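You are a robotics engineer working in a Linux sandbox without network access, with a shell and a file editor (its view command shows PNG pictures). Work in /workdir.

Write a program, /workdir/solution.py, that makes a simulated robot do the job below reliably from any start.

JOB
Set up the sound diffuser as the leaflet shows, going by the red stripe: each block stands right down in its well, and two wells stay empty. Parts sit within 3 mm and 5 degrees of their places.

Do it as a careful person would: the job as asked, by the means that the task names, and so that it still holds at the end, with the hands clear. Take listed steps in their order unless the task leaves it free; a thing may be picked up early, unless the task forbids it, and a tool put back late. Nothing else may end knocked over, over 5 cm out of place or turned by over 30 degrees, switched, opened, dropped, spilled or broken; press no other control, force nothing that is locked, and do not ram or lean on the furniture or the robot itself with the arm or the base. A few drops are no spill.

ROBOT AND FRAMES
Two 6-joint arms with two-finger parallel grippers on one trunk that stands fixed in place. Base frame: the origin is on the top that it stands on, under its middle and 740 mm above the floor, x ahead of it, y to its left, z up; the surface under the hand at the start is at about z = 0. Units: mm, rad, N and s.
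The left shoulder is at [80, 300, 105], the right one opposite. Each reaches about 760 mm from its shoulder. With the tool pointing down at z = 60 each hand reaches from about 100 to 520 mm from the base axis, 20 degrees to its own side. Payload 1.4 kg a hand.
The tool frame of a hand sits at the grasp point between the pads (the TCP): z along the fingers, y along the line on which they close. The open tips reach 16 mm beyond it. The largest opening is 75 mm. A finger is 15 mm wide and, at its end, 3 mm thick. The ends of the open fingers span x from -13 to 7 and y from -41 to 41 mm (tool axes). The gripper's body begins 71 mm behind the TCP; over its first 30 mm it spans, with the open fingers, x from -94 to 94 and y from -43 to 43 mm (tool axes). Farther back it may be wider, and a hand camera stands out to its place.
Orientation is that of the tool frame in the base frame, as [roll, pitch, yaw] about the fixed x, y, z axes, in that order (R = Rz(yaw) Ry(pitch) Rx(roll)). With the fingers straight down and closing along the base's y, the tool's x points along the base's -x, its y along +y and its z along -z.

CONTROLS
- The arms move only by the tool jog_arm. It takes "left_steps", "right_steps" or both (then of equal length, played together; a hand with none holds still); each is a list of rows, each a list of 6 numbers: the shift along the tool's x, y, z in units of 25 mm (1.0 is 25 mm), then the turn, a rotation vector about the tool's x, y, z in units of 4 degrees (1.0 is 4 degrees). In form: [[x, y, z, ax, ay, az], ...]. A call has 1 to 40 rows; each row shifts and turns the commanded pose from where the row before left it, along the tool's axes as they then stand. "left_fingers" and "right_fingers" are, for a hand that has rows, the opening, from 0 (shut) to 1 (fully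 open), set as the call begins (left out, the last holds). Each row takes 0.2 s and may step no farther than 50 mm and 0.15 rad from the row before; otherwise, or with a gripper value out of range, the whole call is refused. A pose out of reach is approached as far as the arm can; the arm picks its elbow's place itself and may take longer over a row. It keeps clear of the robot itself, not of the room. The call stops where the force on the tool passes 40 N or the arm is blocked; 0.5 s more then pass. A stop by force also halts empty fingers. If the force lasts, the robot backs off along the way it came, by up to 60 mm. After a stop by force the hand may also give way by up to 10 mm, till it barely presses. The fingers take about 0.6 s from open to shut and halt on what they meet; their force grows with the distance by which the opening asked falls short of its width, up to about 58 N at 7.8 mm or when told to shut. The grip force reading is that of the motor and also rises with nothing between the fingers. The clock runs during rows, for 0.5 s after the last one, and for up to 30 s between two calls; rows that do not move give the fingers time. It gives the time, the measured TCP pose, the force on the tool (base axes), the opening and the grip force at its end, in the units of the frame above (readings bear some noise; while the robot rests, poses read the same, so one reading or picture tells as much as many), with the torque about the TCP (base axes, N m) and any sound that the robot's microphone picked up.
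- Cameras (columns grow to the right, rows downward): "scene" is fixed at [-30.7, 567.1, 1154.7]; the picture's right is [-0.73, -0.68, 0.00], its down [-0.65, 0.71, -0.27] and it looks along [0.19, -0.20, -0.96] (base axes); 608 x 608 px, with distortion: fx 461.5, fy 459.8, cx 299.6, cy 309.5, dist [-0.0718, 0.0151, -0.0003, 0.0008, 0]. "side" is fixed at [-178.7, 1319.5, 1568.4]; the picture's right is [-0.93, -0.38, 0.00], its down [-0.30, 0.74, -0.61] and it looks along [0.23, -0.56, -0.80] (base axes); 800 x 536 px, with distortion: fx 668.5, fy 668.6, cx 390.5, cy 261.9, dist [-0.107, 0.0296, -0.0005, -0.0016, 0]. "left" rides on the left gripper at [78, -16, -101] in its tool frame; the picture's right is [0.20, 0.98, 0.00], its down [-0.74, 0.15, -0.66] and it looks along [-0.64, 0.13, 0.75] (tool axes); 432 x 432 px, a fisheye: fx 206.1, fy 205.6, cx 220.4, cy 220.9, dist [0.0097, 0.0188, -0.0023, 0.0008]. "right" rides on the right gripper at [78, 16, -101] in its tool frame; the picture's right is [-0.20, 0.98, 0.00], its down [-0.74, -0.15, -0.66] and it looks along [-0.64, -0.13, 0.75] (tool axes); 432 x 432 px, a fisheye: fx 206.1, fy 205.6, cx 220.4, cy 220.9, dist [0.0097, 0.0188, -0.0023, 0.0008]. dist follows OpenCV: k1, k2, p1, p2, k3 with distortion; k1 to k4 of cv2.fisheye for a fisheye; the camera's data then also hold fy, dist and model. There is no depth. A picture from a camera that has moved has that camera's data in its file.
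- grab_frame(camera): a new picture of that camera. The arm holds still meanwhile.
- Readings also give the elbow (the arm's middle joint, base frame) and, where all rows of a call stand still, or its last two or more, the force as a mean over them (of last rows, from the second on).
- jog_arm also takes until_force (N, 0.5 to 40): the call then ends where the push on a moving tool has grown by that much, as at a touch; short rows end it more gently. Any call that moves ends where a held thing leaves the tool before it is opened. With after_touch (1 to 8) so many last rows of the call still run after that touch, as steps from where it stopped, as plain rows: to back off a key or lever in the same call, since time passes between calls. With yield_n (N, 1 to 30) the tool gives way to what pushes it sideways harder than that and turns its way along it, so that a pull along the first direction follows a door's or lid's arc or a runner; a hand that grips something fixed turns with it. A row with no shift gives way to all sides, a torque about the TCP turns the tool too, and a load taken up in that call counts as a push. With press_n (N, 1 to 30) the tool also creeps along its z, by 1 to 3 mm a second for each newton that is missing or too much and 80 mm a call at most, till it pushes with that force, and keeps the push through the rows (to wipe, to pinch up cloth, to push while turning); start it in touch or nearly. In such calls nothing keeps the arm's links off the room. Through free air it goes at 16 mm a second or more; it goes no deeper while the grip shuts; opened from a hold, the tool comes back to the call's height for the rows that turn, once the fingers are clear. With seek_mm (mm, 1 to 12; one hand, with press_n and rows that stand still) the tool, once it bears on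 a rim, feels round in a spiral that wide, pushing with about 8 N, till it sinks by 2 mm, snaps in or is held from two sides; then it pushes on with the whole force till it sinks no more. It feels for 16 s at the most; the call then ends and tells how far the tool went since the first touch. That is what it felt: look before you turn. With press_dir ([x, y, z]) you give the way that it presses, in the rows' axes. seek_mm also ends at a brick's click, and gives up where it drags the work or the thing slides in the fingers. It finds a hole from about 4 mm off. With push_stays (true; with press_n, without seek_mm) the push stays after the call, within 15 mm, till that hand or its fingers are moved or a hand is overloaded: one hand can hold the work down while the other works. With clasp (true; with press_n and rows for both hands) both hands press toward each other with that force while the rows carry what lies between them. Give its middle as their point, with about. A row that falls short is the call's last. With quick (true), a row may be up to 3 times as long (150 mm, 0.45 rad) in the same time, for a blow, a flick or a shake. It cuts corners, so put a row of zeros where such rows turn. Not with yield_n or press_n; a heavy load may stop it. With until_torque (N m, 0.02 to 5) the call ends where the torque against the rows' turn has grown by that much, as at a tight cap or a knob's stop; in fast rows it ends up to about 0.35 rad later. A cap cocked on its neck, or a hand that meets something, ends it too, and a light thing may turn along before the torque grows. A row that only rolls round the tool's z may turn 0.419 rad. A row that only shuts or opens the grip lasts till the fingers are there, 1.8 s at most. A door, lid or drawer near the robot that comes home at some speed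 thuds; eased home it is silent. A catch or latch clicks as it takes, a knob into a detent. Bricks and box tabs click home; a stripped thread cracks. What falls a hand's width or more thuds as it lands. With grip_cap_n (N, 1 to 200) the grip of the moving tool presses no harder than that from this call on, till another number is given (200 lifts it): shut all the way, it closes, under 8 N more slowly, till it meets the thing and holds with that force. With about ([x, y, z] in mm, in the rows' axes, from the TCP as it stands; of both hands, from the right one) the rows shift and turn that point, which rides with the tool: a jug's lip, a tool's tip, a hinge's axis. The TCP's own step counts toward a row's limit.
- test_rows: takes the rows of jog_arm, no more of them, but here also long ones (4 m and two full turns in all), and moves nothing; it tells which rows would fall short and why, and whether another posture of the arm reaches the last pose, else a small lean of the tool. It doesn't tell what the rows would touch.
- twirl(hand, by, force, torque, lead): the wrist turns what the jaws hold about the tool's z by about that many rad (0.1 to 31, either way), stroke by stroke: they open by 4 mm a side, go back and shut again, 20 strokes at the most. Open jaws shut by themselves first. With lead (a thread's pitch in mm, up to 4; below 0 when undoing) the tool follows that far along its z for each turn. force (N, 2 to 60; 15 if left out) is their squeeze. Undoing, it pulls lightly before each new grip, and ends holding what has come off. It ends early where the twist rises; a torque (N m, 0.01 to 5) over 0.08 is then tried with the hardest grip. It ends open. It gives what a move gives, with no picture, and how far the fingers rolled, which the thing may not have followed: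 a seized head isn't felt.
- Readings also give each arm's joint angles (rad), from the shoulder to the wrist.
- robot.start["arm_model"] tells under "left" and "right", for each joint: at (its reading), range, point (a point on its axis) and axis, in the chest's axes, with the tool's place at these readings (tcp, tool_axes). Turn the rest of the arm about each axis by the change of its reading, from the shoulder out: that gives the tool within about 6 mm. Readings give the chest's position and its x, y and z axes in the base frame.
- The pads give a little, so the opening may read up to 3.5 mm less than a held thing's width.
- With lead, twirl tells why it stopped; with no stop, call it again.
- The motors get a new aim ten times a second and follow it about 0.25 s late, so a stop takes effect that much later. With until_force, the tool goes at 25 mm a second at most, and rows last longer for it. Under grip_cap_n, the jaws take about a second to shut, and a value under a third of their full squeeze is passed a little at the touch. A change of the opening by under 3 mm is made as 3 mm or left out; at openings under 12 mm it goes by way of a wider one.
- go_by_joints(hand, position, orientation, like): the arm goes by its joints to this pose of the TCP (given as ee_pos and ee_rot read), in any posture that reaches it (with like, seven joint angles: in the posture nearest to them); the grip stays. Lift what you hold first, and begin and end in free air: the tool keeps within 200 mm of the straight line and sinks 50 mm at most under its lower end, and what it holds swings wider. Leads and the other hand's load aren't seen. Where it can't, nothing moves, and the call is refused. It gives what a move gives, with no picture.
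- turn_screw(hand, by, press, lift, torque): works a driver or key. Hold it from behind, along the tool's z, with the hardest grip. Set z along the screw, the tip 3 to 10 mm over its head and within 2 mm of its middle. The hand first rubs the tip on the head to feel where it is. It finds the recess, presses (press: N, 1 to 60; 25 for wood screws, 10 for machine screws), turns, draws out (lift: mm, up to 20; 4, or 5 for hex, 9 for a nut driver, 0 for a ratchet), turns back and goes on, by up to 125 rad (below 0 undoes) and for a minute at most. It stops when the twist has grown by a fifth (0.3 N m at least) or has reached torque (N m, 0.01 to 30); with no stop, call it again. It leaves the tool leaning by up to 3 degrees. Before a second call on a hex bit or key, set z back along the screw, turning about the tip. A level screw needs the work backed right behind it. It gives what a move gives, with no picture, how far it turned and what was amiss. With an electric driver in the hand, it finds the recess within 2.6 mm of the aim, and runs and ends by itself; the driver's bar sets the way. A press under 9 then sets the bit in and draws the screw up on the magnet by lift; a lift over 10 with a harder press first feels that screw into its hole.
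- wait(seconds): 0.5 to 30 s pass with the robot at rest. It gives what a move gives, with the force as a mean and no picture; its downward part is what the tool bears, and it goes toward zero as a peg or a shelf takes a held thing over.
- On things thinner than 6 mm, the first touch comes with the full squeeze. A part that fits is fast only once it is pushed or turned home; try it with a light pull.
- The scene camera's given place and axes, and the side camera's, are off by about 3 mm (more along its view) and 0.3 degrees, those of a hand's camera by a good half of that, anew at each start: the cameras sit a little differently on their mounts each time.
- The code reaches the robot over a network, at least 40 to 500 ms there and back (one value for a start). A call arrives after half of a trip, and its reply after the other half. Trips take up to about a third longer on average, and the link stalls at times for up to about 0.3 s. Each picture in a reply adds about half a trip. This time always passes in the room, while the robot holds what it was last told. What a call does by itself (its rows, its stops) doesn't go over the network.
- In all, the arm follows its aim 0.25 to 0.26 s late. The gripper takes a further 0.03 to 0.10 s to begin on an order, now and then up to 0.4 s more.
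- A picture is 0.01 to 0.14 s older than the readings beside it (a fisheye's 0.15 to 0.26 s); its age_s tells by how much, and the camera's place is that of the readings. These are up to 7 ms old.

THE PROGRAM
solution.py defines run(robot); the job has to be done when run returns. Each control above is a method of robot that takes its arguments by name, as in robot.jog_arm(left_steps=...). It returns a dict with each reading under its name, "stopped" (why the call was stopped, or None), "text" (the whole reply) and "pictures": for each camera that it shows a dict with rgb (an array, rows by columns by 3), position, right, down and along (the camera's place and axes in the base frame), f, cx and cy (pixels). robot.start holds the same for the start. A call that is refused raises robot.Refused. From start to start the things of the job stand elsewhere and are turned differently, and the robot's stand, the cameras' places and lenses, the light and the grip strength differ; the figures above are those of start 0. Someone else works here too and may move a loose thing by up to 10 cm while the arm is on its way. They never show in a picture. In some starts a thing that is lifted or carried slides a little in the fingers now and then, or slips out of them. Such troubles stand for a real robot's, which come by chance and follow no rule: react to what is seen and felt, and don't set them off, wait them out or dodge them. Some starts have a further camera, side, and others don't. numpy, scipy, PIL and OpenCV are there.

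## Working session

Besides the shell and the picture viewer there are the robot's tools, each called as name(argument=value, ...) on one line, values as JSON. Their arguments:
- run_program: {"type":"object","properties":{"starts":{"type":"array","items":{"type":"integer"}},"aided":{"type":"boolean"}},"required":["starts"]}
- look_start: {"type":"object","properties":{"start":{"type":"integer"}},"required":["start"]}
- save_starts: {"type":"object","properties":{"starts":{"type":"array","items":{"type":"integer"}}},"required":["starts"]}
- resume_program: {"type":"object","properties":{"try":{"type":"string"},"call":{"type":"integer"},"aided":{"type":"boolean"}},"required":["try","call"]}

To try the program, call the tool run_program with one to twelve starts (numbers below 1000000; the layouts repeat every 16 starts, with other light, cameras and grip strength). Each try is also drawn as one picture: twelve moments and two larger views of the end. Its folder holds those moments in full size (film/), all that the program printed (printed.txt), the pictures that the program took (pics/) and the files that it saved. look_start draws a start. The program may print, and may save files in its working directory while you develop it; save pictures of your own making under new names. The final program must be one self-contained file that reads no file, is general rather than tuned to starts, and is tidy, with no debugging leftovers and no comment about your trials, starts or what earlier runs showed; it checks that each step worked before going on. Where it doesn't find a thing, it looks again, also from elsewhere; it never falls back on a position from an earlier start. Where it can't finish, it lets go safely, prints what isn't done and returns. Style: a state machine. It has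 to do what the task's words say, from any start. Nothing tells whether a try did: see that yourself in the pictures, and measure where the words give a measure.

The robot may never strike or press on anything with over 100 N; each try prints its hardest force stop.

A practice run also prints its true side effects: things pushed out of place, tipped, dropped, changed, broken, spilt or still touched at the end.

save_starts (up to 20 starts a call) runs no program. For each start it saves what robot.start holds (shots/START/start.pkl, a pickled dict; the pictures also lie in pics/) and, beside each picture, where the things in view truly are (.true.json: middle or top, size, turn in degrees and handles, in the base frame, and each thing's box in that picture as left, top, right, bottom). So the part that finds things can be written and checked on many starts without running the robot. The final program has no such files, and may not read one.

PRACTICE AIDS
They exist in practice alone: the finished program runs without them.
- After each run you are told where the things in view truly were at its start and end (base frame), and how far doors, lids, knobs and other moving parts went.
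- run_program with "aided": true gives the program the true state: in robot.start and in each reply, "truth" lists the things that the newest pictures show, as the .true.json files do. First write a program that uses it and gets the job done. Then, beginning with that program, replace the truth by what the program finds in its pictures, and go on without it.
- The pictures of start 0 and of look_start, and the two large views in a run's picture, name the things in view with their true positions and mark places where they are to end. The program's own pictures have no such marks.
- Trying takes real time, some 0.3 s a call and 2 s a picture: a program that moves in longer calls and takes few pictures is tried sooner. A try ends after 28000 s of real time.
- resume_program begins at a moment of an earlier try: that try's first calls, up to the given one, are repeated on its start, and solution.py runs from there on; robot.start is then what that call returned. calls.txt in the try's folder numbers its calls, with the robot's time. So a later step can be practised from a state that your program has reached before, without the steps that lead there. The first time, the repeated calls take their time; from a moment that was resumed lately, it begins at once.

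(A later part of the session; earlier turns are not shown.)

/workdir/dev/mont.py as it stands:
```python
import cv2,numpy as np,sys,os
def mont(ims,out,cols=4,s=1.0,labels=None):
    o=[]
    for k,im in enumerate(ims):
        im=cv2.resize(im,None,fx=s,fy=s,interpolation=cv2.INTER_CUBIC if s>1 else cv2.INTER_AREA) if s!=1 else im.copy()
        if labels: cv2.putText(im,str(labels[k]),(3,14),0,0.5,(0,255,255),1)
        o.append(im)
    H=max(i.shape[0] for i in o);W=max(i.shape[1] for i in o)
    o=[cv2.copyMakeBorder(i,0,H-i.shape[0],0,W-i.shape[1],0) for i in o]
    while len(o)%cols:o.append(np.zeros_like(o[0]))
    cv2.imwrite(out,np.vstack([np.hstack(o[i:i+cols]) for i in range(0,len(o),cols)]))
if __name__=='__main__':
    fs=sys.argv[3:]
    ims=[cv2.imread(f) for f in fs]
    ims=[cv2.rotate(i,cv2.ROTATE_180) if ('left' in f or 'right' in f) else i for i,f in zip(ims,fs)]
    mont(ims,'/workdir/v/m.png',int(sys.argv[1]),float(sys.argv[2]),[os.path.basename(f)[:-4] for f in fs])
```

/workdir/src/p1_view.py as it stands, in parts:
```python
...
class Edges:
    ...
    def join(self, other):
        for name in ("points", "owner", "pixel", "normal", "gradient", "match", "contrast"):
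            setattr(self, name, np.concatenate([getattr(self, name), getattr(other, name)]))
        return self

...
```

```bash
cd /workdir && cat src/p4*.py src/p6*.py; cat dev/build.sh; ls dev runs
```

```text
class Calibration:
    """What lies between the arm's readings and the truth.

    errors holds six offsets of the joints, a twist of the arm's mounting, a twist of the hand
    camera on its mount, and the share by which the arm sags more than usual.
    """

    PRIOR = np.r_[np.array([1.5, 1.5, 1.5, 3.5, 3.5, 3.5]) * DEG,
                  8, 8, 5, np.array([0.5, 1.5, 0.1]) * DEG, 2, 2, 2, [0.25 * DEG] * 3, 0.3]
    PLAY = spread(0.8, 0.6, 0.2, 0.25)
    SAG = np.array([0, 0.025, 0, 0.135, 0.075, 0]) / 1000  # for each mm of the hand's lever

    def __init__(self, kin, camera):
        self.kin, self.mount = kin, inverse(kin.tool) @ camera
        self.forget()

    def forget(self):
        self.errors, self.covariance = 0 * self.PRIOR, np.diag(self.PRIOR ** 2)
        self.sightings = []

    def _offsets(self, joints, errors):
        return errors[:6] + (1 + errors[18]) * self.SAG * self.kin.levers(joints)

    def _mounting(self, errors):
        """The arm's true pose, such that errors[6:9] is the tool's offset at the start."""
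        axes = turn(errors[9:12])
        bent = self.kin.forward(self.kin.at + self._offsets(self.kin.at, errors))[:3, 3]
        return pose(self.kin.tool[:3, 3] + errors[6:9] - axes @ bent, axes)

    def tool(self, joints, errors=None):
        """True tool poses for joint readings."""
        errors = self.errors if errors is None else errors
        return self._mounting(errors) @ self.kin.forward(joints + self._offsets(joints, errors))

    def joints(self, tool):
        """Joint readings for true tool poses."""
        true = self.kin.inverse(inverse(self._mounting(self.errors)) @ tool)
        return true - self._offsets(true - self.errors[:6], self.errors)

    def camera(self, joints, errors=None):
        errors = self.errors if errors is None else errors
        return self.tool(joints, errors) @ nudged(self.mount, errors[12:18])

    def _jacobian(self, joints):
        here = self.camera(joints)
        return np.column_stack([twist_between(here, self.camera(joints, self.errors + step))
                                for step in np.diag(self.PRIOR / 100)]) / (self.PRIOR / 100)

    def doubt(self, joints):
        """Covariance of the camera's pose."""
        J = self._jacobian(joints)
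        return J @ self.covariance @ J.T + self.PLAY

    def learn(self, joints, camera):
        """Takes in where the camera truly was; returns the worst misfit so far, in deviations."""
        self.sightings.append((joints, camera))
        weight = np.diag(self.PLAY) ** -0.5
        for _ in range(3):
            J = np.vstack([weight[:, None] * self._jacobian(q) for q, _ in self.sightings])
            misfit = np.concatenate([weight * twist_between(self.camera(q), seen)
                                     for q, seen in self.sightings])
            self.covariance = np.linalg.inv(J.T @ J + np.diag(self.PRIOR ** -2))
            self.errors = self.errors + self.covariance @ (J.T @ misfit
                                                           - self.errors / self.PRIOR ** 2)
        return np.abs(misfit).max()


class Arm:
    """Moves one arm along paths of joint readings, making up for the joints' friction."""

    FULL_OPENING = 75.0
    FRICTION = np.array([7, 7, 10, 8, 8, 8]) / 1000
    SHAKE = np.array([10, 7, -9, 14, 14, 14]) / 1000
    EASY_REACH = 240.0  # beyond it, the friction of shoulder and elbow grows with their load
    SETTLING = (2, -1.8, 1.6, -1.4, 1.2, -1, 0.8, -0.6, 0.3, 0, 0)

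    def __init__(self, robot, hand):
        self.robot, self.hand = robot, hand
        self.kin = Kinematics(robot.start, hand)
        self.calibration = Calibration(self.kin, View(robot.start["pictures"][hand]).pose)
        self._read(robot.start)
        self.aim = self.kin.tool

    def _read(self, reply):
        axes = Rotation.from_euler("xyz", reply[self.hand + "_ee_rot"]).as_matrix()
        self.joints = self.kin.inverse(pose(reply[self.hand + "_ee_pos"], axes))
        self.opening = reply[self.hand + "_width"]

    @property
    def tool(self):
        return self.calibration.tool(self.joints)

    def _play(self, aims):
        """Sends one row for each set of joint angles; False if the arm didn't get through."""
        for first in range(0, len(aims), 40):
            poses = [self.aim, *self.kin.forward(aims[first:first + 40])]
            steps = [inverse(a) @ b for a, b in zip(poses, poses[1:])]
            rows = [np.r_[T[:3, 3] / 25, turn_of(T[:3, :3]) / (4 * DEG)].tolist() for T in steps]
            try:
                reply = self.robot.jog_arm(**{self.hand + "_steps": rows})
            except self.robot.Refused:
                return False
            self._read(reply)
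            self.aim = poses[-1]
            if reply["stopped"] or any("out of reach" in key for key in reply):
                self.aim = self.kin.forward(self.joints)
                return False
        return True

    def _paced(self, leg, pace):
        """Joint angles along a leg, row by row, starting and ending gently."""
        poses = self.kin.forward(leg)
        steps = np.array([twist_between(a, b) for a, b in zip(poses, poses[1:])])
        length = np.maximum(norm(steps[:, :3]), 280 * norm(steps[:, 3:]))
        length = np.r_[0, np.cumsum(length + 1e-6)]
        rows = int(np.pi / 2 * length[-1] / pace) + 1
        marks = length[-1] * np.sin(np.arange(1, rows + 1) / rows * np.pi / 2) ** 2
        return np.column_stack([np.interp(marks, length, angles) for angles in leg.T])

    def follow(self, legs, pace, shake=0.0, settle=True):
        """Goes along the legs at up to pace mm a row; False if the arm was stopped.

        A slight shake of the joints frees them of their friction. With settle one fades out at
        the end, and with shake one lasts all the way.
        """
        path = np.vstack([self._paced(leg, pace) for leg in legs])
        if shake:
            lead = np.outer(shake * (-1.0) ** np.arange(len(path), 0, -1), self.SHAKE)
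        else:
            lead = self.FRICTION * np.clip(1000 * np.diff(path, 1, 0, [self.joints]), -1, 1)
        settling = self.SETTLING if settle else (0,)
        lead = np.vstack([lead, np.outer(settling, self.SHAKE)])
        path = np.vstack([path] + [path[-1]] * len(settling))
        reach = norm((self.kin.forward(path)[:, :3, 3] - self.kin.base)[:, :2])
        lead[:, 1:3] *= np.maximum(1, reach / self.EASY_REACH)[:, None]
        return self._play(path + lead)

    def short_of(self, joints):
        return norm((self.kin.forward(joints) - self.kin.forward(self.joints))[:3, 3])

    def trim(self):
        """Brings the aim in line with where the arm has settled; False if something holds it."""
        error = twist_between(self.aim, self.kin.forward(self.joints))
        size = norm(error[:3])
        self.aim = nudged(self.aim, error * np.repeat((0.4, 0.2), 3) / max(1, size / 6))
        return size < 15

    def fingers(self, opening):
        share = float(np.clip(opening / self.FULL_OPENING, 0, 1))
        self._read(self.robot.jog_arm(**{self.hand + "_steps": [[0.0] * 6] * 3,
                                         self.hand + "_fingers": share}))

    def look(self):
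        """A view of the hand camera at its calibrated pose."""
        view = View(self.robot.grab_frame(camera=self.hand)["pictures"][self.hand])
        self.joints = self.kin.inverse(view.pose @ inverse(self.calibration.mount))
        view.pose = self.calibration.camera(self.joints)
        view.mask_gripper(self.tool, self.opening)
        return view


# ---------------------------------------------------------------- what stands where

WELL_PLAY = spread(0.5, 0.3, 0.3, 1)


class World:
    """The things on the table, as far as they have been seen."""

    def __init__(self):
        self.table = self.frame = self.leaflet = None
        self.plan, self.trays, self.loose, self.seated = {}, [], [], []

    def block_in(self, well):
        kind = self.plan[well]
        return make_block(kind, self.frame.pose @ well_pose(well, FLOOR_Z + LENGTH[kind] / 2))

    def bodies(self, but=None):
        things = [self.frame, self.leaflet] + self.trays + self.loose
        return ([thing for thing in things if thing is not None and thing is not but]
                + [self.block_in(well) for well in self.seated if well != but])

    def obstacles(self, but=None):
        return self.bodies(but) + [TRUNK, self.table]

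    def open_wells(self, kind):
        return [well for well in self.plan if self.plan[well] == kind and well not in self.seated]

    def due(self):
        """The kind of block that the leaflet's current step is about; None after the last."""
        return next((kind for kind in ORDER if self.open_wells(kind)), None)

    def missing(self, in_hand=()):
        """The kinds of which fewer blocks are known than are still needed."""
        kinds = [block.kind for block in [*self.loose, *in_hand]]
        return [kind for kind in ORDER if kinds.count(kind) < len(self.open_wells(kind))]

    def astray(self):
        """The loose blocks that lie over the wells, the uppermost first."""
        return sorted((block for block in self.loose
                       if self.frame.distance(block.skin() * (1, 1, 0) + (0, 0, RIM_Z)).min() < 1),
                      key=lambda block: -block.centre[2])

    def rise(self, well):
        """How far a block has to rise from its well to be clear of all round it."""
        return 14 + max([RIM_Z - FLOOR_Z] + [LENGTH[self.plan[other]] for other in self.seated
                                             if 0 < norm(np.subtract(other, well)) < 1.5])

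    def near(self, point, reach):
        return [block for block in self.loose if norm((block.centre - point)[:2]) < reach]

    def confirm(self, views, blocks):
        """Refits those of these blocks that the views show and forgets those that are gone.

        Returns the ones that fit, and those whose colour is there but whose edges aren't.
        """
        fitting, doubtful = [], []
        for block in sorted(blocks, key=lambda b: norm(b.centre - views[0].pose[:3, 3])):
            others = self.bodies(but=block)
            colour, showing = colour_evidence(views, block, others)
            if showing < 0.5:
                continue
            rest = at_rest(block, self.trays)
            seen = block.at(block.pose if rest is None else rest)
            doubt = spread(2, 1.5, 2, 3) if rest is None else spread(3, 0.8, 0.3, 4)
            trust = match_block(views, seen, others, doubt)
            if trust > SURE or trust and seen.offset(block) < 12:
                block.pose, block.trust, block.seen_close = seen.pose, trust, True
                fitting.append(block)
            elif colour < 0.3:
                self.loose.remove(block)
            else:
                doubtful.append(block)
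        return fitting, doubtful

    def take_stock(self, view):
        """Brings the standing blocks up to date with a view."""
        def near(block):
            return not view.fisheye or norm(block.centre - view.pose[:3, 3]) < 380

        for block in self.confirm([view], list(filter(near, self.loose)))[1]:
            if not block.seen_close:
                self.loose.remove(block)
        for block in filter(near, find_standing(view, self.bodies())):
            block.seen_close = view.fisheye
            self.loose.append(block)
        self.loose.sort(key=lambda block: -block.trust - block.seen_close)
        self.loose = [block for kind in ORDER for block in
                      [b for b in self.loose if b.kind == kind][:len(self.open_wells(kind))]]

    def stray(self, views, kind):
        return StrayColour(views, kind, self.bodies(), self.table)

    def examine(self, views, point):
        """Brings the blocks round a point up to date, however they lie; returns those found."""
        found, doubtful = self.confirm(views, self.near(point, 200))
        self.loose = [block for block in self.loose if block not in doubtful]
        while True:
            strays = [self.stray(views, kind) for kind in self.missing()]
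            finds = [stray.block_near(spot) for stray in strays
                     for spot in [s for s in stray.spots() if norm((s - point)[:2]) < 220][:3]]
            block = max(filter(None, finds), key=lambda find: find.trust, default=None)
            if block is None:
                break
            wells = [w for w in self.open_wells(block.kind) if block.offset(self.block_in(w)) < 5]
            self.seated += wells
            self.loose += [] if wells else [block]
            found.append(block)
        for block in doubtful:
            if block.kind in self.missing() and overlap(block, self.bodies()) < 6:
                self.loose.append(block)
        return found

    def unseated(self, views, well):
        """Whether the views show that a well's block isn't right down in it."""
        seated, block, others = self.block_in(well), self.block_in(well), self.bodies(but=well)
        colour, showing = colour_evidence(views, seated, others)
        in_place = colour + Fit(views, [(seated, WELL_PLAY)], others, (6.5, 3, 2), 0).merit(seated)
        if showing > 0.3 and colour < 0.1 or showing > 0.6 and in_place < 0.45:
            return True
        elsewhere = match_block(views, block, others, spread(2, 6, 4, 3))
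        return elsewhere > max(SURE, in_place + 0.15) and block.offset(seated) > 6

    def check_seats(self, views, wells):
        """Counts wells as open again; as a fallen block may hide shorter ones, these can wait."""
        for kind in reversed(ORDER):
            faulty = [w for w in wells if self.plan[w] == kind and self.unseated(views, w)]
            if faulty:
                self.seated = [well for well in self.seated if well not in faulty]
                break

    def find_frame(self, view, others):
        blocks = [block.at(inverse(self.frame.pose) @ block.pose)
                  for block in map(self.block_in, self.seated)]
        frame = find_frame(view, blocks, others)
        self.frame = frame or self.frame
        return frame is not None

    def match_frame(self, view, others, doubt, reach):
        """Moves the view's camera till the frame and its blocks fit; False if they don't."""
        blocks = [(self.block_in(well), WELL_PLAY) for well in self.seated]
        fit = Fit([view], [(self.frame, None)] + blocks, [*others, *self.trays, *self.loose],
                  (reach, 5, 3), 3000 if reach > 20 else 600, camera=doubt)
        return fit.share() > 0.5 and fit.count() > 60

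    def track_frame(self, view, others=()):
        """The frame's pose, tilt and all, as this view has it; None if it isn't about its place.

        The view's camera is then set where it stands relative to the frame.
        """
        camera = view.pose
        found = self.match_frame(view, others, spread(2.5, 1.5, 0.4, 0.7), 14)
        seen, view.pose = camera @ inverse(view.pose) @ self.frame.pose, camera
        change = twist_between(self.frame.pose, seen)
        if not found or norm(change[:3]) > 12 or norm(change[3:]) > 3 * DEG:
            return None
        self.frame.pose = level_pose(*seen[:2, 3], 0, yaw_of(seen))
        view.pose = self.frame.pose @ inverse(seen) @ camera
        return seen
#!/bin/bash
# build.sh [clean]
cd /workdir
cat src/p*.py > solution.py
if [ "$1" != clean ]; then sed '/#JOBHOOKS/r dev/jobhooks.py' dev/hooks.py >> solution.py; fi
python3 -m py_compile solution.py && wc -l solution.py
dev:
base0.py
build.sh
cam0.py
drag.py
drops.py
e1.py
e2.py
e3.py
e4.py
ed.py
ends.py
faces.pkl
hooks.py
jobhooks.py
lib.py
loads.pkl
mont.py
see.py
sum.py
t1.py
t10.py
t11.py
t12.py
t13.py
t14.py
t15.py
t16.py
t17.py
t18.py
t19.py
t2.py
t20.py
t21.py
t22.py
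t23.py
t24.py
t25.py
t26.py
t27.py
t28.py
t29.py
t3.py
t30.py
t31.py
t32.py
t33.py
t34.py
t35.py
t36.py
t37.py
t38.py
t39.py
t4.py
t40.py
t41.py
t42.py
t43.py
t44.py
t45.py
t46.py
t47.py
t48.py
t49.py
t5.py
t50.py
t51.py
t52.py
t53.py
t54.py
t55.py
t56.py
t57.py
t58.py
t6.py
t7.py
t8.py
t9.py

runs:
002_start1
003_start0
004_start10
005_start4
008_start0
009_start4
010_start4
011_start4
012_start0
012_start1
012_start10
012_start2
013_start0
014_start0
015_start0
016_start0
016_start1
017_start10
017_start2
017_start3
017_start5
018_start11
018_start12
018_start6
018_start7
018_start8
018_start9
019_start13
019_start14
019_start15
019_start16
019_start17
019_start18
020_start19
020_start20
020_start21
020_start22
021_start23
021_start24
021_start25
021_start26
021_start27
021_start28
022_start23
022_start24
022_start25
022_start26
022_start28
022_start29
023_start100
023_start101
023_start102
023_start103
023_start104
023_start105
023_start106
023_start107
023_start108
023_start109
023_start110
023_start111
024_start112
024_start113
024_start114
024_start115
024_start116
024_start117
024_start118
024_start119
024_start120
024_start121
024_start122
024_start123
025_start124
025_start125
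025_start126
025_start127
025_start128
025_start129
025_start130
025_start131
025_start132
025_start133
025_start134
025_start135
```

```bash
cd /workdir && cat dev/jobhooks.py && cat dev/hooks.py | head -80 && cat dev/sum.py && cat dev/t57.py && cat dev/ends.py && cat dev/t58.py
```

```text
def hstr(h): return f"{h.centre} {np.arctan2(h.pose[0,2],-h.pose[2,2])/DEG:.1f}"
hook(None,'match_load',lambda r,v,h,*a:say('   load',len(REC.log),hstr(h),'->',hstr(r),f'd {r.offset(h):.1f} trust {r.trust:.2f}',' '.join(map(fstr,FITS[-3:]))))
hook(Stuck,'__init__',lambda r,s,m:say('Stuck:',m))
hook(World,'check_seats',lambda r,s,v,w:say('   seats',len(REC.log),len(v),len(s.seated)))
hook(Job,'aim',lambda r,s,v:say('   aim',len(REC.log),r,foot_of(s.load()[0])-foot_of(s.held.at(s.place)),fstr(LAST['fit']),s.world.frame.centre[:2],round(yaw_of(s.world.frame.pose)/DEG,1)))
def _state(r,s,n):
    x=''
    if n=='park' and s.held: x=bstr(s.held.at(s.place))+f' lean {tilt_of(s.target(0))/DEG:.0f}'
    if n in('choose','approach','rearrange') and s.block is not None and r and r.__name__ in('approach','take'):
        T=s.block.pose@s.grasp
        x=f"{bstr(s.block)} {s.well} grasp {s.grasp[:3,3]} lean {tilt_of(T)/DEG:.0f} head {np.arctan2(-T[0,1],T[1,1])/DEG:.0f} gap {clearance(T[None],hand_cloud(PICK_OPENING),s.world.bodies(but=s.block))}"
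    say(n.upper(),len(REC.log),'->',r and r.__name__,x)
for _n in 'withdraw find_frame calibrate read_plan survey search choose rearrange approach take missed dropped carry park gauge align insert release set_down inspect give_up finish'.split():
    hook(Job,_n,lambda r,s,_n=_n:_state(r,s,_n))
def _bd(b): return None if b is None else (b.kind,b.pose.copy(),b.trust)
def _snap(r,s):
    w=s.world
    REC.snaps.append(dict(n=len(REC.log),by=[f.name for f in traceback.extract_stack() if hasattr(Job,f.name)],errors=s.calibration.errors.copy(),joints=s.arm.joints.copy(),opening=s.arm.opening,
        frame=_bd(w.frame),leaflet=_bd(w.leaflet),trays=list(map(_bd,w.trays)),loose=list(map(_bd,w.loose)),seated=list(w.seated),plan=w.plan,held=_bd(s.held),block=_bd(s.block),well=s.well,
        whole=None if r.fisheye else (cv2.imencode('.png',r.rgb.astype(np.uint8))[1],cv2.imencode('.png',r.usable)[1])))
hook(Job,'look',_snap);hook(Job,'overview',_snap)

# ======== development hooks
import pickle, time, traceback
np.set_printoptions(suppress=True, precision=1, linewidth=190)
LOGF=__import__('sys').stdout if globals().get('REPLAY') else open('log.txt','w')
def say(*a): print(*a,file=LOGF,flush=True)
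U6=np.r_[1,1,1,DEG,DEG,DEG]
class Rec:
    def __init__(s,r): s.r=r;s.start=r.start;s.Refused=r.Refused;s.log=[];s.t=0;s.snaps=[]
    def __getattr__(s,n):
        def f(**k):
            try: d=getattr(s.r,n)(**k)
            except s.Refused as e: say('   !! REFUSED',e);raise
            s.t=d.get('time_s',s.t)
            e={a:b for a,b in d.items() if a!='pictures'}
            e['pictures']={c:{**p,'rgb':cv2.imencode('.png',p['rgb'])[1]} for c,p in d.get('pictures',{}).items()}
            s.log.append((n,k,e))
            odd={a:b for a,b in d.items() if b and not a.startswith(('left_','right_','chest','left joints','right joints')) and a not in('text','time_s','pictures','truth')}
            if odd: say('   !!',len(s.log),n,str(odd)[:300])
            return d
        return f
def hook(cls,name,after):
    get,put=(globals().__getitem__,globals().__setitem__) if cls is None else (lambda n:getattr(cls,n),lambda n,v:setattr(cls,n,v))
    f=get(name)
    def g(*a,**k):
        r=f(*a,**k);after(r,*a,**k);return r
    g.__name__=name;put(name,g)
LAST={};FITS=[]
def pstr(plan): return plan and ' '.join(''.join(plan.get((r,c),'.')[0] for c in range(5)) for r in range(4))
def bstr(b): return f"{b.kind[0]}({b.centre[0]:.0f},{b.centre[1]:.0f},{b.centre[2]:.0f}|{wrap(yaw_of(b.pose),np.pi/2)/DEG:.0f},{tilt_of(b.pose)/DEG:.0f}|{b.trust:.1f})"
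hook(Fit,'__init__',lambda r,s,*a,**k:(LAST.update(fit=s),FITS.append(s),FITS.__delitem__(slice(0,-5))))
def fstr(f): return f"{f.count(f.bodies[0])}/{f.share(f.bodies[0]):.2f}"+(f"/{f.share():.2f}" if len(f.bodies)>1 else '')
hook(Calibration,'learn',lambda r,s,q,c:say('   cal',len(REC.log),fstr(LAST['fit']),round(r,1),s.errors/np.r_[[DEG]*6,U6,U6,1]))
hook(None,'read_leaflet',lambda r,v:r[0] and say('   leaflet',pstr(r[0]),r[1].centre))
def _diff(name):
    f=getattr(World,name)
    def g(s,v,*a,**k):
        old={id(b):(b,b.pose) for b in s.loose};r=f(s,v,*a,**k);now={id(b) for b in s.loose}
        say('  ',name,len(REC.log),len(s.loose),' '.join(['-'+bstr(b) for i,(b,_) in old.items() if i not in now]+['+'+bstr(b) for b in s.loose if id(b) not in old]
            +[f'~{bstr(b)}{norm(b.centre-old[id(b)][1][:3,3]):.0f}' for b in s.loose if name=='confirm' and id(b) in old and norm(b.centre-old[id(b)][1][:3,3])>4]),
            [t.centre[:2].tolist() for t in s.trays] if name=='take_stock' and not v.fisheye else 'doubt '+' '.join(map(bstr,r[1])) if name=='confirm' and r[1] else '')
        return r
    setattr(World,name,g)
_diff('take_stock');_diff('confirm');_diff('examine')
hook(Arm,'_read',lambda r,s,reply:setattr(s,'reply',reply))
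def _fol(r,s,legs,*a,**k):
    say('   move',len(REC.log),'t',REC.t,s.tool[:3,3],'err',twist_between(s.kin.forward(legs[-1][-1]),s.kin.forward(s.joints))/U6,'F',s.reply['left_ft_force'],'w',s.opening,'' if r else 'FAILED')
hook(Arm,'follow',_fol)
hook(Arm,'fingers',lambda r,s,o,**k:say('   fingers',o,s.opening,s.reply['left_finger_force'],s.reply.get('left_mean force')))
hook(Planner,'route',lambda r,s,a,b,*x:r is None and say('   NO ROUTE',a,b))
hook(Planner,'line',lambda r,s,a,b,p:r is None and say('   NO LINE',a,b[:3,3]))
#JOBHOOKS
def run(robot):
    global REC
    REC=Rec(robot);t=time.time()
    try: Job(REC).run()
    except Exception: traceback.print_exc(file=LOGF);print('CRASH')
    finally:
        print('END t',REC.t,'calls',len(REC.log),'real',round(time.time()-t),'cpu',round(time.process_time()))
        if not globals().get('REPLAY'): pickle.dump(dict(start=robot.start,log=REC.log,snaps=REC.snaps),open('log.pkl','wb'))
import sys,re,glob
# one line per block: states in short
S=dict(CHOOSE='C',APPROACH='A',TAKE='T',CARRY='c',GAUGE='g',ALIGN='a',INSERT='I',RELEASE='R',SURVEY='',SEARCH='[S]',REARRANGE='X',PARK='p',SET_DOWN='D',MISSED='[M]',FIND_FRAME='[F]',DROPPED='[DROP]',CALIBRATE='[cal]',READ_PLAN='[read]',WITHDRAW='',FINISH='[fin]')
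for d in sorted(sum((glob.glob(f'/workdir/runs/{a}*') for a in sys.argv[1:]),[])):
    out=''
    for l in open(d+'/log.txt'):
        m=re.match(r'([A-Z_]+) (\d+) -> (\w+) ?(.*)',l)
        if m:
            out+=S.get(m[1],'['+m[1].lower()+']')
            if m[1]=='APPROACH' and m[3]=='take': out+='<'+m[4][0]+''.join(re.findall(r'\((\d), (\d)\)',m[4])[0] if re.findall(r'\((\d), (\d)\)',m[4]) else '')+'>'
            if m[1]=='RELEASE': out+=m[2]+' '
        elif l.startswith('   aim'): out+='.'
        elif '!!' in l: out+='!'
        elif 'NO ROUTE' in l or 'NO LINE' in l: out+='?'
        elif re.match(r'\S*(Error|Stuck|Refused)',l): out+=' '+l.strip()
    print(d.split('/')[-1],out)
exec(open('/workdir/dev/lib.py').read())
# incidents of clean runs: the calls before each search, and pictures round it
rows=[]
for d in sorted(glob.glob(f'/workdir/runs/{sys.argv[1]}_*')):
    C=[l.split() for l in open(d+'/calls.txt') if l[0].isdigit()];G=[i for i,c in enumerate(C) if c[3]=='grab_frame']
    P=[p for p in sorted(glob.glob(d+'/pics/*.png')) if not os.path.basename(p).startswith('000')]
    assert len(P)==len(G),(len(P),len(G))
    S=[k for k,p in enumerate(P) if 'scene' in p][4::2]
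    print(d[-3:],'searches',len(S))
    for k in S:
        i=G[k];print('    ',' '.join(('G' if C[j][3]=='grab_frame' else f'{float(C[j][1])-float(C[j-1][1]):.1f}') for j in range(i-14,i+1)),'t',C[i][1])
        ims=[cv2.imread(P[j])[::-1,::-1][150:430,70:360].copy() for j in (k-2,k+3,k+4)]
        cv2.putText(ims[0],d[-3:]+' '+C[i][1],(5,25),0,.8,(0,0,255),2);rows.append(np.hstack(ims))
while len(rows)%2: rows.append(0*rows[0])
cv2.imwrite('/workdir/v/a.png',np.vstack([np.hstack(rows[i:i+2]) for i in range(0,len(rows),2)]))
import sys,glob,cv2,numpy as np
# the middle inspection picture of each try
ims=[]
for d in sorted(sum((glob.glob(f'/workdir/runs/{a}*') for a in sys.argv[1:]),[])):
    f=sorted(glob.glob(d+'/pics/*_left.png'))
    if len(f)<2: print(d,len(f));continue
    im=cv2.resize(cv2.imread(f[-2])[::-1,::-1][190:430,80:350],None,fx=1.5,fy=1.5,interpolation=cv2.INTER_CUBIC)
    cv2.putText(im,d.split('start')[-1]+' '+f[-2].split('/')[-1][:3],(5,25),0,.8,(0,0,255),2);ims.append(im)
while len(ims)%4: ims.append(0*ims[0])
cv2.imwrite('/workdir/v/a.png',np.vstack([np.hstack(ims[i:i+4]) for i in range(0,len(ims),4)]))
exec(open('/workdir/dev/lib.py').read())
d='/workdir/runs/025_start128'
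C=[l.split() for l in open(d+'/calls.txt') if l[0].isdigit()];G=[i for i,c in enumerate(C) if c[3]=='grab_frame']
P=[p for p in sorted(glob.glob(d+'/pics/*.png')) if not os.path.basename(p).startswith('000')]
print(' '.join((f'G{C[j][1]}' if C[j][3]=='grab_frame' else f'{float(C[j][1])-float(C[j-1][1]):.1f}') for j in range(len(C)) if 940<float(C[j][1])<1095))
ims=[]
for p,i in zip(P,G):
    if 950<float(C[i][1])<1095 and 'left' in p:
        j=json.load(open(p[:-3]+'json'));print(C[i][1],j['position'],j['along'])
        if j['along'][1]>.3:
            im=cv2.imread(p)[::-1,::-1].copy();cv2.putText(im,C[i][1],(5,25),0,.8,(0,0,255),2);ims.append(im)
for f in ('09_949s','10_1092s'):
    im=cv2.imread(d+f'/film/{f}.png');h,w=im.shape[:2];ims.append(cv2.resize(im[int(.35*h):int(.65*h),int(.15*w):int(.45*w)],(432,432),interpolation=cv2.INTER_CUBIC))
while len(ims)%4: ims.append(0*ims[0])
cv2.imwrite('/workdir/v/a.png',np.vstack([np.hstack(ims[i:i+4]) for i in range(0,len(ims),4)]))
```

```bash
cd /workdir && ls runs/024_start112 runs/025_start128 && sed -n 1,60p runs/024_start112/printed.txt
```

```text
runs/024_start112:
calls.txt
film
film.png
log.pkl
log.txt
pics
printed.txt
solution.py

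runs/025_start128:
calls.txt
film
film.png
pics
printed.txt
solution.py
Done: all 18 blocks stand in their wells.
END t 1184.5 calls 377 real 1747 cpu 106
```

```bash
cd /workdir && grep -H "^   load" runs/02[0-4]_*/log.txt | awk '{for(i=1;i<=NF;i++) if($i=="d" && $(i+1)>3) print}' | sed 's/runs\///; s/\/log.txt://' | cut -c1-130 | head -90; grep -n "def foot_of" -A6 src/*.py; grep -n "def skin" -A6 src/*.py; grep -n "def match_load" -A40 src/*.py; grep -n "^LENGTH\|^SIDE" src/*.py
```

```text
020_start19   load 129 [ 1.1 -0.  19.6] 0.0 -> [-0.8 -0.3 23.6] 4.6 d 6.5 trust 1.30 19/0.51 22/0.61 22/0.61
020_start19   load 131 [ 1.1 -0.  19.6] 0.0 -> [-0.9  0.7 24.1] 4.7 d 7.1 trust 1.29 12/0.34 22/0.59 14/0.36
020_start19   load 326 [14.5  0.  30.7] -24.3 -> [12.6  0.  30.5] -27.6 d 4.8 trust 1.39 24/0.41 30/0.50 30/0.50
020_start20   load 274 [10.  -0.  28.5] -19.9 -> [ 7.8 -0.3 30.9] -20.8 d 4.1 trust 1.73 36/0.62 47/0.84 38/0.67
020_start21   load 302 [-4.7 -0.  26.8] 8.3 -> [-7.2  0.2 34.5] 11.1 d 9.3 trust 1.68 22/0.61 25/0.69 29/0.83
020_start21   load 304 [-4.7 -0.  26.8] 8.3 -> [-6.2 -0.2 32.3] 11.5 d 7.2 trust 1.69 22/0.59 25/0.68 31/0.86
020_start22   load 251 [11.3 -0.  30.9] -20.1 -> [ 9.  -0.3 29.6] -20.6 d 3.1 trust 1.53 36/0.67 42/0.75 33/0.60
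020_start22   load 253 [11.3 -0.  30.9] -20.1 -> [ 9.3 -0.9 29.7] -21.3 d 3.5 trust 1.66 49/0.83 42/0.74 42/0.74
020_start22   load 464 [-4.5  0.   6.7] -55.1 -> [15.2 -0.4 22.5] -54.8 d 25.4 trust 1.69 26/0.67 26/0.67 49/0.78
020_start22   load 466 [-4.5  0.   6.7] -55.1 -> [14.8 -0.4 22.7] -55.3 d 25.2 trust 1.66 26/0.67 26/0.67 49/0.78
021_start25   load 319 [14.6  0.  40.8] -19.9 -> [11.2 -0.1 41. ] -18.9 d 4.2 trust 0.88 42/0.74 49/0.88 49/0.88
021_start25   load 321 [14.6  0.  40.8] -19.9 -> [11.5 -0.3 40.5] -18.9 d 3.9 trust 0.96 54/0.96 53/0.95 53/0.95
021_start28   load 229 [ 6.9  0.1 31.7] -11.6 -> [ 7.   0.4 34.2] -9.8 d 3.6 trust 1.00 50/1.00 50/1.00 50/1.00
021_start28   load 231 [ 6.9  0.1 31.7] -11.6 -> [ 7.4  0.2 34. ] -9.9 d 3.2 trust 1.00 50/1.00 50/1.00 50/1.00
021_start28   load 267 [ 1.5 -0.  33.3] -3.8 -> [ 0.4  0.5 37.9] -1.7 d 6.0 trust 0.98 28/0.62 42/0.98 42/0.98
021_start28   load 269 [ 1.5 -0.  33.3] -3.8 -> [ 0.1  0.4 38.4] -1.9 d 6.5 trust 1.00 26/0.57 43/1.00 43/1.00
021_start28   load 435 [21.8  0.3 39. ] -27.6 -> [22.2  0.4 42.1] -25.9 d 4.6 trust 0.94 47/0.71 61/0.94 61/0.94
021_start28   load 437 [21.8  0.3 39. ] -27.6 -> [22.   0.4 42.3] -26.0 d 4.6 trust 0.97 50/0.76 63/0.97 63/0.97
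021_start28   load 488 [18.3  0.  42.1] -24.0 -> [19.7  0.5 45.8] -22.4 d 4.8 trust 0.93 45/0.70 57/0.93 57/0.93
021_start28   load 489 [18.3  0.  42.1] -24.0 -> [19.8  0.5 45.7] -22.4 d 4.8 trust 0.97 45/0.70 59/0.97 60/0.98
022_start25   load 90 [ 0.2 -0.  19.5] -0.0 -> [ 1.1 -0.3 15.4] 1.7 d 4.9 trust 0.89 27/0.77 31/0.89 31/0.86
022_start26   load 160 [-0.1  0.  27. ] 0.2 -> [-2.   0.  35.4] 4.6 d 10.7 trust 0.97 22/0.56 38/0.97 38/0.97
022_start26   load 162 [-0.1  0.  27. ] 0.2 -> [-1.8 -0.2 35.2] 4.6 d 10.5 trust 0.97 24/0.62 38/0.97 38/0.97
022_start26   load 214 [14.3  0.  30.5] -24.1 -> [15.3 -0.3 32.9] -20.1 d 5.2 trust 0.98 40/0.68 55/0.98 55/0.98
022_start26   load 216 [14.3  0.  30.5] -24.1 -> [15.4 -0.3 32.7] -20.1 d 5.1 trust 0.98 50/0.89 55/0.98 55/0.98
022_start28   load 344 [23.4 -0.  43.9] -27.5 -> [23.9  0.3 47.9] -25.1 d 6.1 trust 0.91 48/0.74 60/0.91 60/0.91
022_start28   load 346 [23.4 -0.  43.9] -27.5 -> [23.7  0.3 48.2] -25.2 d 6.3 trust 0.95 50/0.77 63/0.95 63/0.95
022_start28   load 431 [25.  -0.  46.8] -36.1 -> [23.1  1.1 46.6] -35.4 d 3.4 trust 0.94 64/0.94 64/0.94 64/0.94
022_start28   load 433 [25.  -0.  46.8] -36.1 -> [23.3  1.  46.4] -35.4 d 3.2 trust 0.94 64/0.94 64/0.94 64/0.94
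023_start102   load 88 [ 5.  -0.  19.8] -12.2 -> [ 5.9 -0.2 21.7] -7.8 d 4.1 trust 0.87 23/0.57 34/0.87 34/0.87
023_start102   load 90 [ 5.  -0.  19.8] -12.2 -> [ 5.7 -0.1 22. ] -7.8 d 4.1 trust 0.95 24/0.60 37/0.95 37/0.95
023_start103   load 267 [ 2.5  0.  29.2] -7.6 -> [ 4.1 -0.4 33.2] -5.8 d 5.4 trust 0.98 29/0.59 48/0.98 48/0.98
023_start103   load 269 [ 2.5  0.  29.2] -7.6 -> [ 4.2 -0.5 33.2] -5.9 d 5.4 trust 1.00 32/0.65 49/1.00 49/1.00
023_start103   load 306 [14.1  0.  43.6] -27.9 -> [16.7 -0.4 45.5] -27.3 d 3.7 trust 1.00 54/0.90 59/1.00 59/1.00
023_start103   load 308 [14.1  0.  43.6] -27.9 -> [16.7 -0.4 45.3] -27.4 d 3.5 trust 0.90 54/0.90 57/0.97 57/0.97
023_start105   load 179 [ 2.4 -0.  25.4] -3.9 -> [ 2.4 -0.  28.8] -1.7 d 4.4 trust 0.98 23/0.55 40/0.98 40/0.98
023_start105   load 181 [ 2.4 -0.  25.4] -3.9 -> [ 2.7 -0.3 28.3] -1.6 d 4.0 trust 1.00 26/0.62 41/1.00 41/1.00
023_start105   load 200 [ 2.2 -0.  20.6] -7.9 -> [ 1.8 -0.3 22.2] -5.1 d 3.4 trust 1.00 43/1.00 43/1.00 43/1.00
023_start105   load 202 [ 2.2 -0.  20.6] -7.9 -> [ 1.8 -0.4 22.1] -5.0 d 3.3 trust 0.95 41/0.95 41/0.95 41/0.95
023_start105   load 386 [18.3  0.  42.3] -24.1 -> [18.7  0.2 39.7] -23.6 d 3.3 trust 0.92 53/0.83 61/0.92 61/0.92
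023_start105   load 410 [28.1 -0.  50.3] -28.1 -> [27.6 -1.1 48.9] -28.4 d 3.2 trust 0.99 68/0.99 68/0.99 68/0.99
023_start106   load 331 [ 5.  0. 21.] -8.4 -> [ 6.6 -0.1 18. ] -7.8 d 3.8 trust 0.98 42/0.89 46/0.98 46/0.98
023_start106   load 471 [21.4  0.  46.8] -32.1 -> [21.2  0.7 44.6] -32.3 d 3.2 trust 0.99 66/0.99 70/1.00 70/1.00
023_start106   load 473 [21.4  0.  46.8] -32.1 -> [21.2  0.7 44.6] -32.3 d 3.1 trust 0.99 66/0.99 69/0.99 69/0.99
023_start107   load 179 [ 3.7 -0.  26.4] -7.9 -> [ 3.2 -0.5 27.8] -5.2 d 3.1 trust 0.98 42/0.98 40/0.93 40/0.93
023_start107   load 181 [ 3.7 -0.  26.4] -7.9 -> [ 3.1 -0.5 27.9] -5.3 d 3.2 trust 0.98 43/0.98 42/0.98 42/0.98
023_start108   load 346 [22.3  0.  53.8] -28.1 -> [22.4  1.6 53.1] -28.5 d 3.4 trust 1.00 64/1.00 64/1.00 64/1.00
023_start108   load 348 [22.3  0.  53.8] -28.1 -> [22.6  1.6 53.1] -28.2 d 3.2 trust 0.97 63/0.97 63/0.98 63/0.98
023_start110   load 244 [ 9.8 -0.  31.5] -19.7 -> [10.5 -0.4 33.6] -17.9 d 3.2 trust 1.00 55/1.00 55/0.98 55/0.98
023_start110   load 246 [ 9.8 -0.  31.5] -19.7 -> [10.5 -0.4 33.3] -17.7 d 3.1 trust 1.00 55/1.00 55/1.00 55/1.00
023_start110   load 281 [ 1.8 -0.  33.9] -3.8 -> [-0.7 -0.2 38.8] -1.1 d 7.5 trust 0.95 22/0.48 42/0.95 42/0.95
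023_start110   load 283 [ 1.8 -0.  33.9] -3.8 -> [-1.1 -0.2 39.3] -1.2 d 8.1 trust 1.00 23/0.51 44/1.00 44/1.00
023_start111   load 122 [ 4.7 -0.  20.3] -12.2 -> [ 4.7 -0.3 26.5] -13.5 d 6.7 trust 1.00 30/0.70 42/1.00 42/1.00
023_start111   load 124 [ 4.7 -0.  20.3] -12.2 -> [ 4.7 -0.5 26.7] -13.1 d 6.7 trust 0.95 32/0.74 40/0.95 40/0.95
023_start111   load 160 [ 9.4 -0.  18.8] -24.1 -> [13.6 -0.3 15.3] -13.3 d 12.9 trust 0.74 28/0.56 28/0.56 37/0.74
023_start111   load 162 [ 9.4 -0.  18.8] -24.1 -> [13.5 -0.3 15.9] -13.6 d 12.3 trust 0.68 25/0.50 25/0.50 34/0.68
023_start111   load 180 [15.5 -0.4 16.4] -13.6 -> [14.5 -0.3 -8.6] 9.1 d 34.9 trust 0.48 20/0.39 22/0.43 25/0.48
023_start111   load 221 [19.1  0.  18.2] -48.2 -> [21.2 -0.5 16.8] -49.0 d 3.1 trust 0.95 58/0.95 51/0.98 51/0.98
023_start111   load 241 [21.6 -0.6 15.4] -50.2 -> [22.2 -0.6 13. ] -51.7 d 3.5 trust 0.96 51/0.96 52/0.98 52/0.98
023_start111   load 243 [21.6 -0.6 15.4] -50.2 -> [22.2 -0.6 13.2] -51.8 d 3.5 trust 0.92 49/0.92 50/0.94 49/0.94
023_start111   load 463 [19.   0.  41.6] -24.1 -> [21.7 -0.7 42.9] -23.2 d 4.0 trust 0.82 42/0.64 54/0.82 54/0.82
023_start111   load 465 [19.   0.  41.6] -24.1 -> [21.5 -0.4 43.6] -23.6 d 3.7 trust 0.86 45/0.69 57/0.86 57/0.86
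024_start113   load 240 [14.1 -0.  42.8] -27.8 -> [15.   0.  40.8] -26.8 d 3.1 trust 1.00 54/0.92 59/1.00 60/1.00
024_start113   load 242 [14.1 -0.  42.8] -27.8 -> [15.1  0.1 40.7] -26.9 d 3.1 trust 0.97 51/0.86 58/0.97 58/0.97
024_start115   load 140 [ 6.4 -0.  19.9] -16.0 -> [ 6.5  0.1 22.2] -12.7 d 3.7 trust 0.93 32/0.74 40/0.93 40/0.93
024_start115   load 142 [ 6.4 -0.  19.9] -16.0 -> [ 6.4  0.3 22.3] -12.5 d 4.0 trust 0.91 35/0.81 39/0.91 39/0.91
024_start115   load 317 [15.7  0.  41.5] -20.0 -> [16.7  0.2 45.7] -17.5 d 5.9 trust 0.98 41/0.68 58/0.98 58/0.98
024_start115   load 319 [15.7  0.  41.5] -20.0 -> [16.6  0.2 45.8] -17.5 d 6.1 trust 0.97 43/0.73 57/0.97 57/0.97
024_start116   load 254 [15.3  0.2 42.5] -27.5 -> [18.7  0.2 40. ] -32.1 d 8.3 trust 0.98 30/0.51 61/0.98 61/0.98
024_start116   load 256 [15.3  0.2 42.5] -27.5 -> [18.5  0.3 40.2] -32.2 d 8.2 trust 0.98 45/0.75 60/0.98 60/0.98
024_start117   load 241 [ 4.7 -0.  33.3] -8.3 -> [ 2.8 -0.  34.3] -5.8 d 4.5 trust 0.92 38/0.78 44/0.92 31/0.55
024_start117   load 243 [ 4.7 -0.  33.3] -8.3 -> [ 3.3 -0.2 33.5] -5.8 d 3.7 trust 0.88 42/0.88 43/0.88 43/0.88
024_start117   load 368 [18.  -1.3 48. ] -28.3 -> [21.6 -1.  45.2] -32.6 d 9.3 trust 0.96 54/0.81 67/0.96 67/0.96
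024_start117   load 370 [18.  -1.3 48. ] -28.3 -> [22.2 -1.  44.6] -32.1 d 9.6 trust 0.99 54/0.81 69/0.99 69/0.99
024_start118   load 103 [-1.5  0.  22.5] -15.9 -> [-0.9 -0.  25.8] -18.0 d 4.1 trust 0.97 36/0.90 38/0.97 38/0.97
024_start118   load 159 [-0.9 -0.  21.1] 0.2 -> [-0.5 -0.3 24.6] 1.9 d 4.2 trust 0.95 21/0.53 38/0.95 39/0.97
024_start118   load 161 [-0.9 -0.  21.1] 0.2 -> [-0.6 -0.3 24.6] 1.9 d 4.2 trust 1.00 23/0.57 40/1.00 40/1.00
024_start122   load 296 [13.   0.  43.6] -16.1 -> [14.5  0.1 47. ] -15.7 d 4.0 trust 1.00 43/0.73 58/1.00 58/1.00
024_start122   load 298 [13.   0.  43.6] -16.1 -> [14.4  0.2 47.5] -15.8 d 4.3 trust 1.00 43/0.73 58/1.00 58/1.00
024_start122   load 434 [17.4 -0.  41.9] -23.8 -> [18.2  0.2 45.8] -21.9 d 5.4 trust 0.92 48/0.74 58/0.92 58/0.92
024_start122   load 436 [17.4 -0.  41.9] -23.8 -> [18.   0.2 46.1] -22.0 d 5.6 trust 0.89 47/0.72 56/0.89 56/0.89
024_start122   load 457 [21.4  0.  40.3] -28.1 -> [22.1  0.2 41.6] -25.7 d 3.4 trust 0.97 58/0.87 66/0.97 66/0.97
024_start122   load 459 [21.4  0.  40.3] -28.1 -> [22.4  0.2 41.1] -25.6 d 3.8 trust 0.88 52/0.76 59/0.88 58/0.87
src/p0_head.py:176:def foot_of(block):
src/p0_head.py-177-    return apply(block.pose, (0, 0, -LENGTH[block.kind] / 2))
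src/p0_head.py-178-
src/p0_head.py-179-
src/p0_head.py-180-def make_frame(place):
src/p0_head.py-181-    parts = [slab(0, 0, *FRAME_HALF, 0, PLATE_Z, "slate"),
src/p0_head.py-182-             slab(STRIPE_X, 0, *STRIPE_HALF, PLATE_Z, PLATE_Z + 0.4, "red")]
src/p0_head.py:155:    def skin(self):
src/p0_head.py-156-        """Points all over the thing's first box."""
src/p0_head.py-157-        T, half, _ = self.boxes()[0]
src/p0_head.py-158-        return apply(T, box_skin(-half, half, 9))
src/p0_head.py-159-
src/p0_head.py-160-
src/p0_head.py-161-def box_skin(low, high, spacing):
src/p2_find.py:160:def match_load(view, held, tool, others):
src/p2_find.py-161-    """The held block (tool frame) as the view has it, allowing for ever wider slides.
src/p2_find.py-162-
src/p2_find.py-163-    A wider slide is believed only if it fits clearly better.
src/p2_find.py-164-    """
src/p2_find.py-165-    def guesses():
src/p2_find.py-166-        for slide in (0.8, 4, 12):
src/p2_find.py-167-            yield held.pose, slide
src/p2_find.py-168-        if best.trust < 0.85:
src/p2_find.py-169-            slid = [pose(axes=turn((0, angle * DEG, 0))) @ shifted(held.pose, (x, 0, z))
src/p2_find.py-170-                    for angle in range(-75, 76, 15) for x in range(-32, 33, 8)
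src/p2_find.py-171-                    for z in range(-16, 33, 8)]
src/p2_find.py-172-            slid.sort(key=lambda place: -np.prod(colour_in_view(view, held.at(tool @ place), [])))
src/p2_find.py-173-            for place in slid[:6]:
src/p2_find.py-174-                yield place, 6
src/p2_find.py-175-
src/p2_find.py-176-    axes, best = np.kron(np.eye(2), tool[:3, :3]), None
src/p2_find.py-177-    for guess, slide in guesses():
src/p2_find.py-178-        load, reach = held.at(tool @ gripped(guess)), 2 + 3 * slide
src/p2_find.py-179-        doubt = np.diag(np.square([slide, 0.6, slide, 0.3 * DEG, slide * DEG, 0.5 * DEG]))
src/p2_find.py-180-        fit = Fit([view], [(load, axes @ doubt @ axes.T)], others, reaches=(reach, 3, 2),
src/p2_find.py-181-                  search=int(60 * reach), finder=Outline)
src/p2_find.py-182-        pinched = load.distance(apply(tool, [(0, 0, 0), (0, 0, FINGER_TIP)])).min() < 3
src/p2_find.py-183-        if best is None or pinched and fit.merit(load) > best.trust + 0.07:
src/p2_find.py-184-            best = held.at(inverse(tool) @ load.pose)
src/p2_find.py-185-            best.trust = fit.merit(load)
src/p2_find.py-186-    return best
src/p2_find.py-187-
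src/p2_find.py-188-
src/p2_find.py-189-def find_standing(view, known):
src/p2_find.py-190-    """Blocks that stand beside the known things, on the table or a tray."""
src/p2_find.py-191-    guesses = [guess for kind in ORDER for guess in standing_guesses(view, kind, known)
src/p2_find.py-192-               if overlap(guess, known) < 12]
src/p2_find.py-193-    likely, found = [], []
src/p2_find.py-194-    for guess in guesses:
src/p2_find.py-195-        if overlap(guess, likely) < 6 and colour_evidence([view], guess, known)[0] > 0.3:
src/p2_find.py-196-            likely.append(guess)
src/p2_find.py-197-    for block in guesses:
src/p2_find.py-198-        others = known + [other for other in likely
src/p2_find.py-199-                          if other is not block and overlap(block, [other]) == 0]
src/p2_find.py-200-        if colour_evidence([view], block, others)[0] > 0.15:
src/p0_head.py:23:SIDE = 36.0
src/p0_head.py:24:LENGTH = {"white": 45.0, "orange": 70.0, "teal": 95.0, "brown": 120.0}
```

```bash
cd /workdir && cat > dev/t59.py <<'E'
exec(open('/workdir/dev/lib.py').read())
d='/workdir/runs/025_start128'
C=[l.split() for l in open(d+'/calls.txt') if l[0].isdigit()];G=[i for i,c in enumerate(C) if c[3]=='grab_frame']
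P=[p for p in sorted(glob.glob(d+'/pics/*.png')) if not os.path.basename(p).startswith('000')]
ims=[]
for p,i in zip(P,G):
    if 965<float(C[i][1])<1080 and 'left' in p:
        im=cv2.imread(p)[::-1,::-1].copy();cv2.putText(im,C[i][1],(5,25),0,.8,(0,0,255),2);ims.append(im)
while len(ims)%4: ims.append(0*ims[0])
cv2.imwrite('/workdir/v/a.png',np.vstack([np.hstack(ims[i:i+4]) for i in range(0,len(ims),4)]))
print(' '.join((f'G{C[j][1]}' if C[j][3]=='grab_frame' else f'{float(C[j][1])-float(C[j-1][1]):.1f}') for j in range(len(C)) if 940<float(C[j][1])<1095))
E
python3 dev/t59.py
```

```text
4.3 G943.6 2.0 3.6 G949.2 4.4 1.4 3.4 G958.5 2.7 8.7 G970.0 3.7 1.3 3.4 1.4 8.3 G988.2 5.0 G993.2 4.2 G997.4 4.1 G1001.5 2.0 3.8 G1007.4 3.2 G1010.6 4.4 1.4 3.4 G1019.9 2.6 6.8 G1029.3 3.5 3.8 1.9 8.4 G1046.9 1.9 1.6 1.6 3.5 G1055.6 4.2 1.4 3.3 G1064.7 2.1 7.3 G1074.2 5.2 G1079.5 G1079.6 8.6 3.2 G1091.4 G1091.5
```

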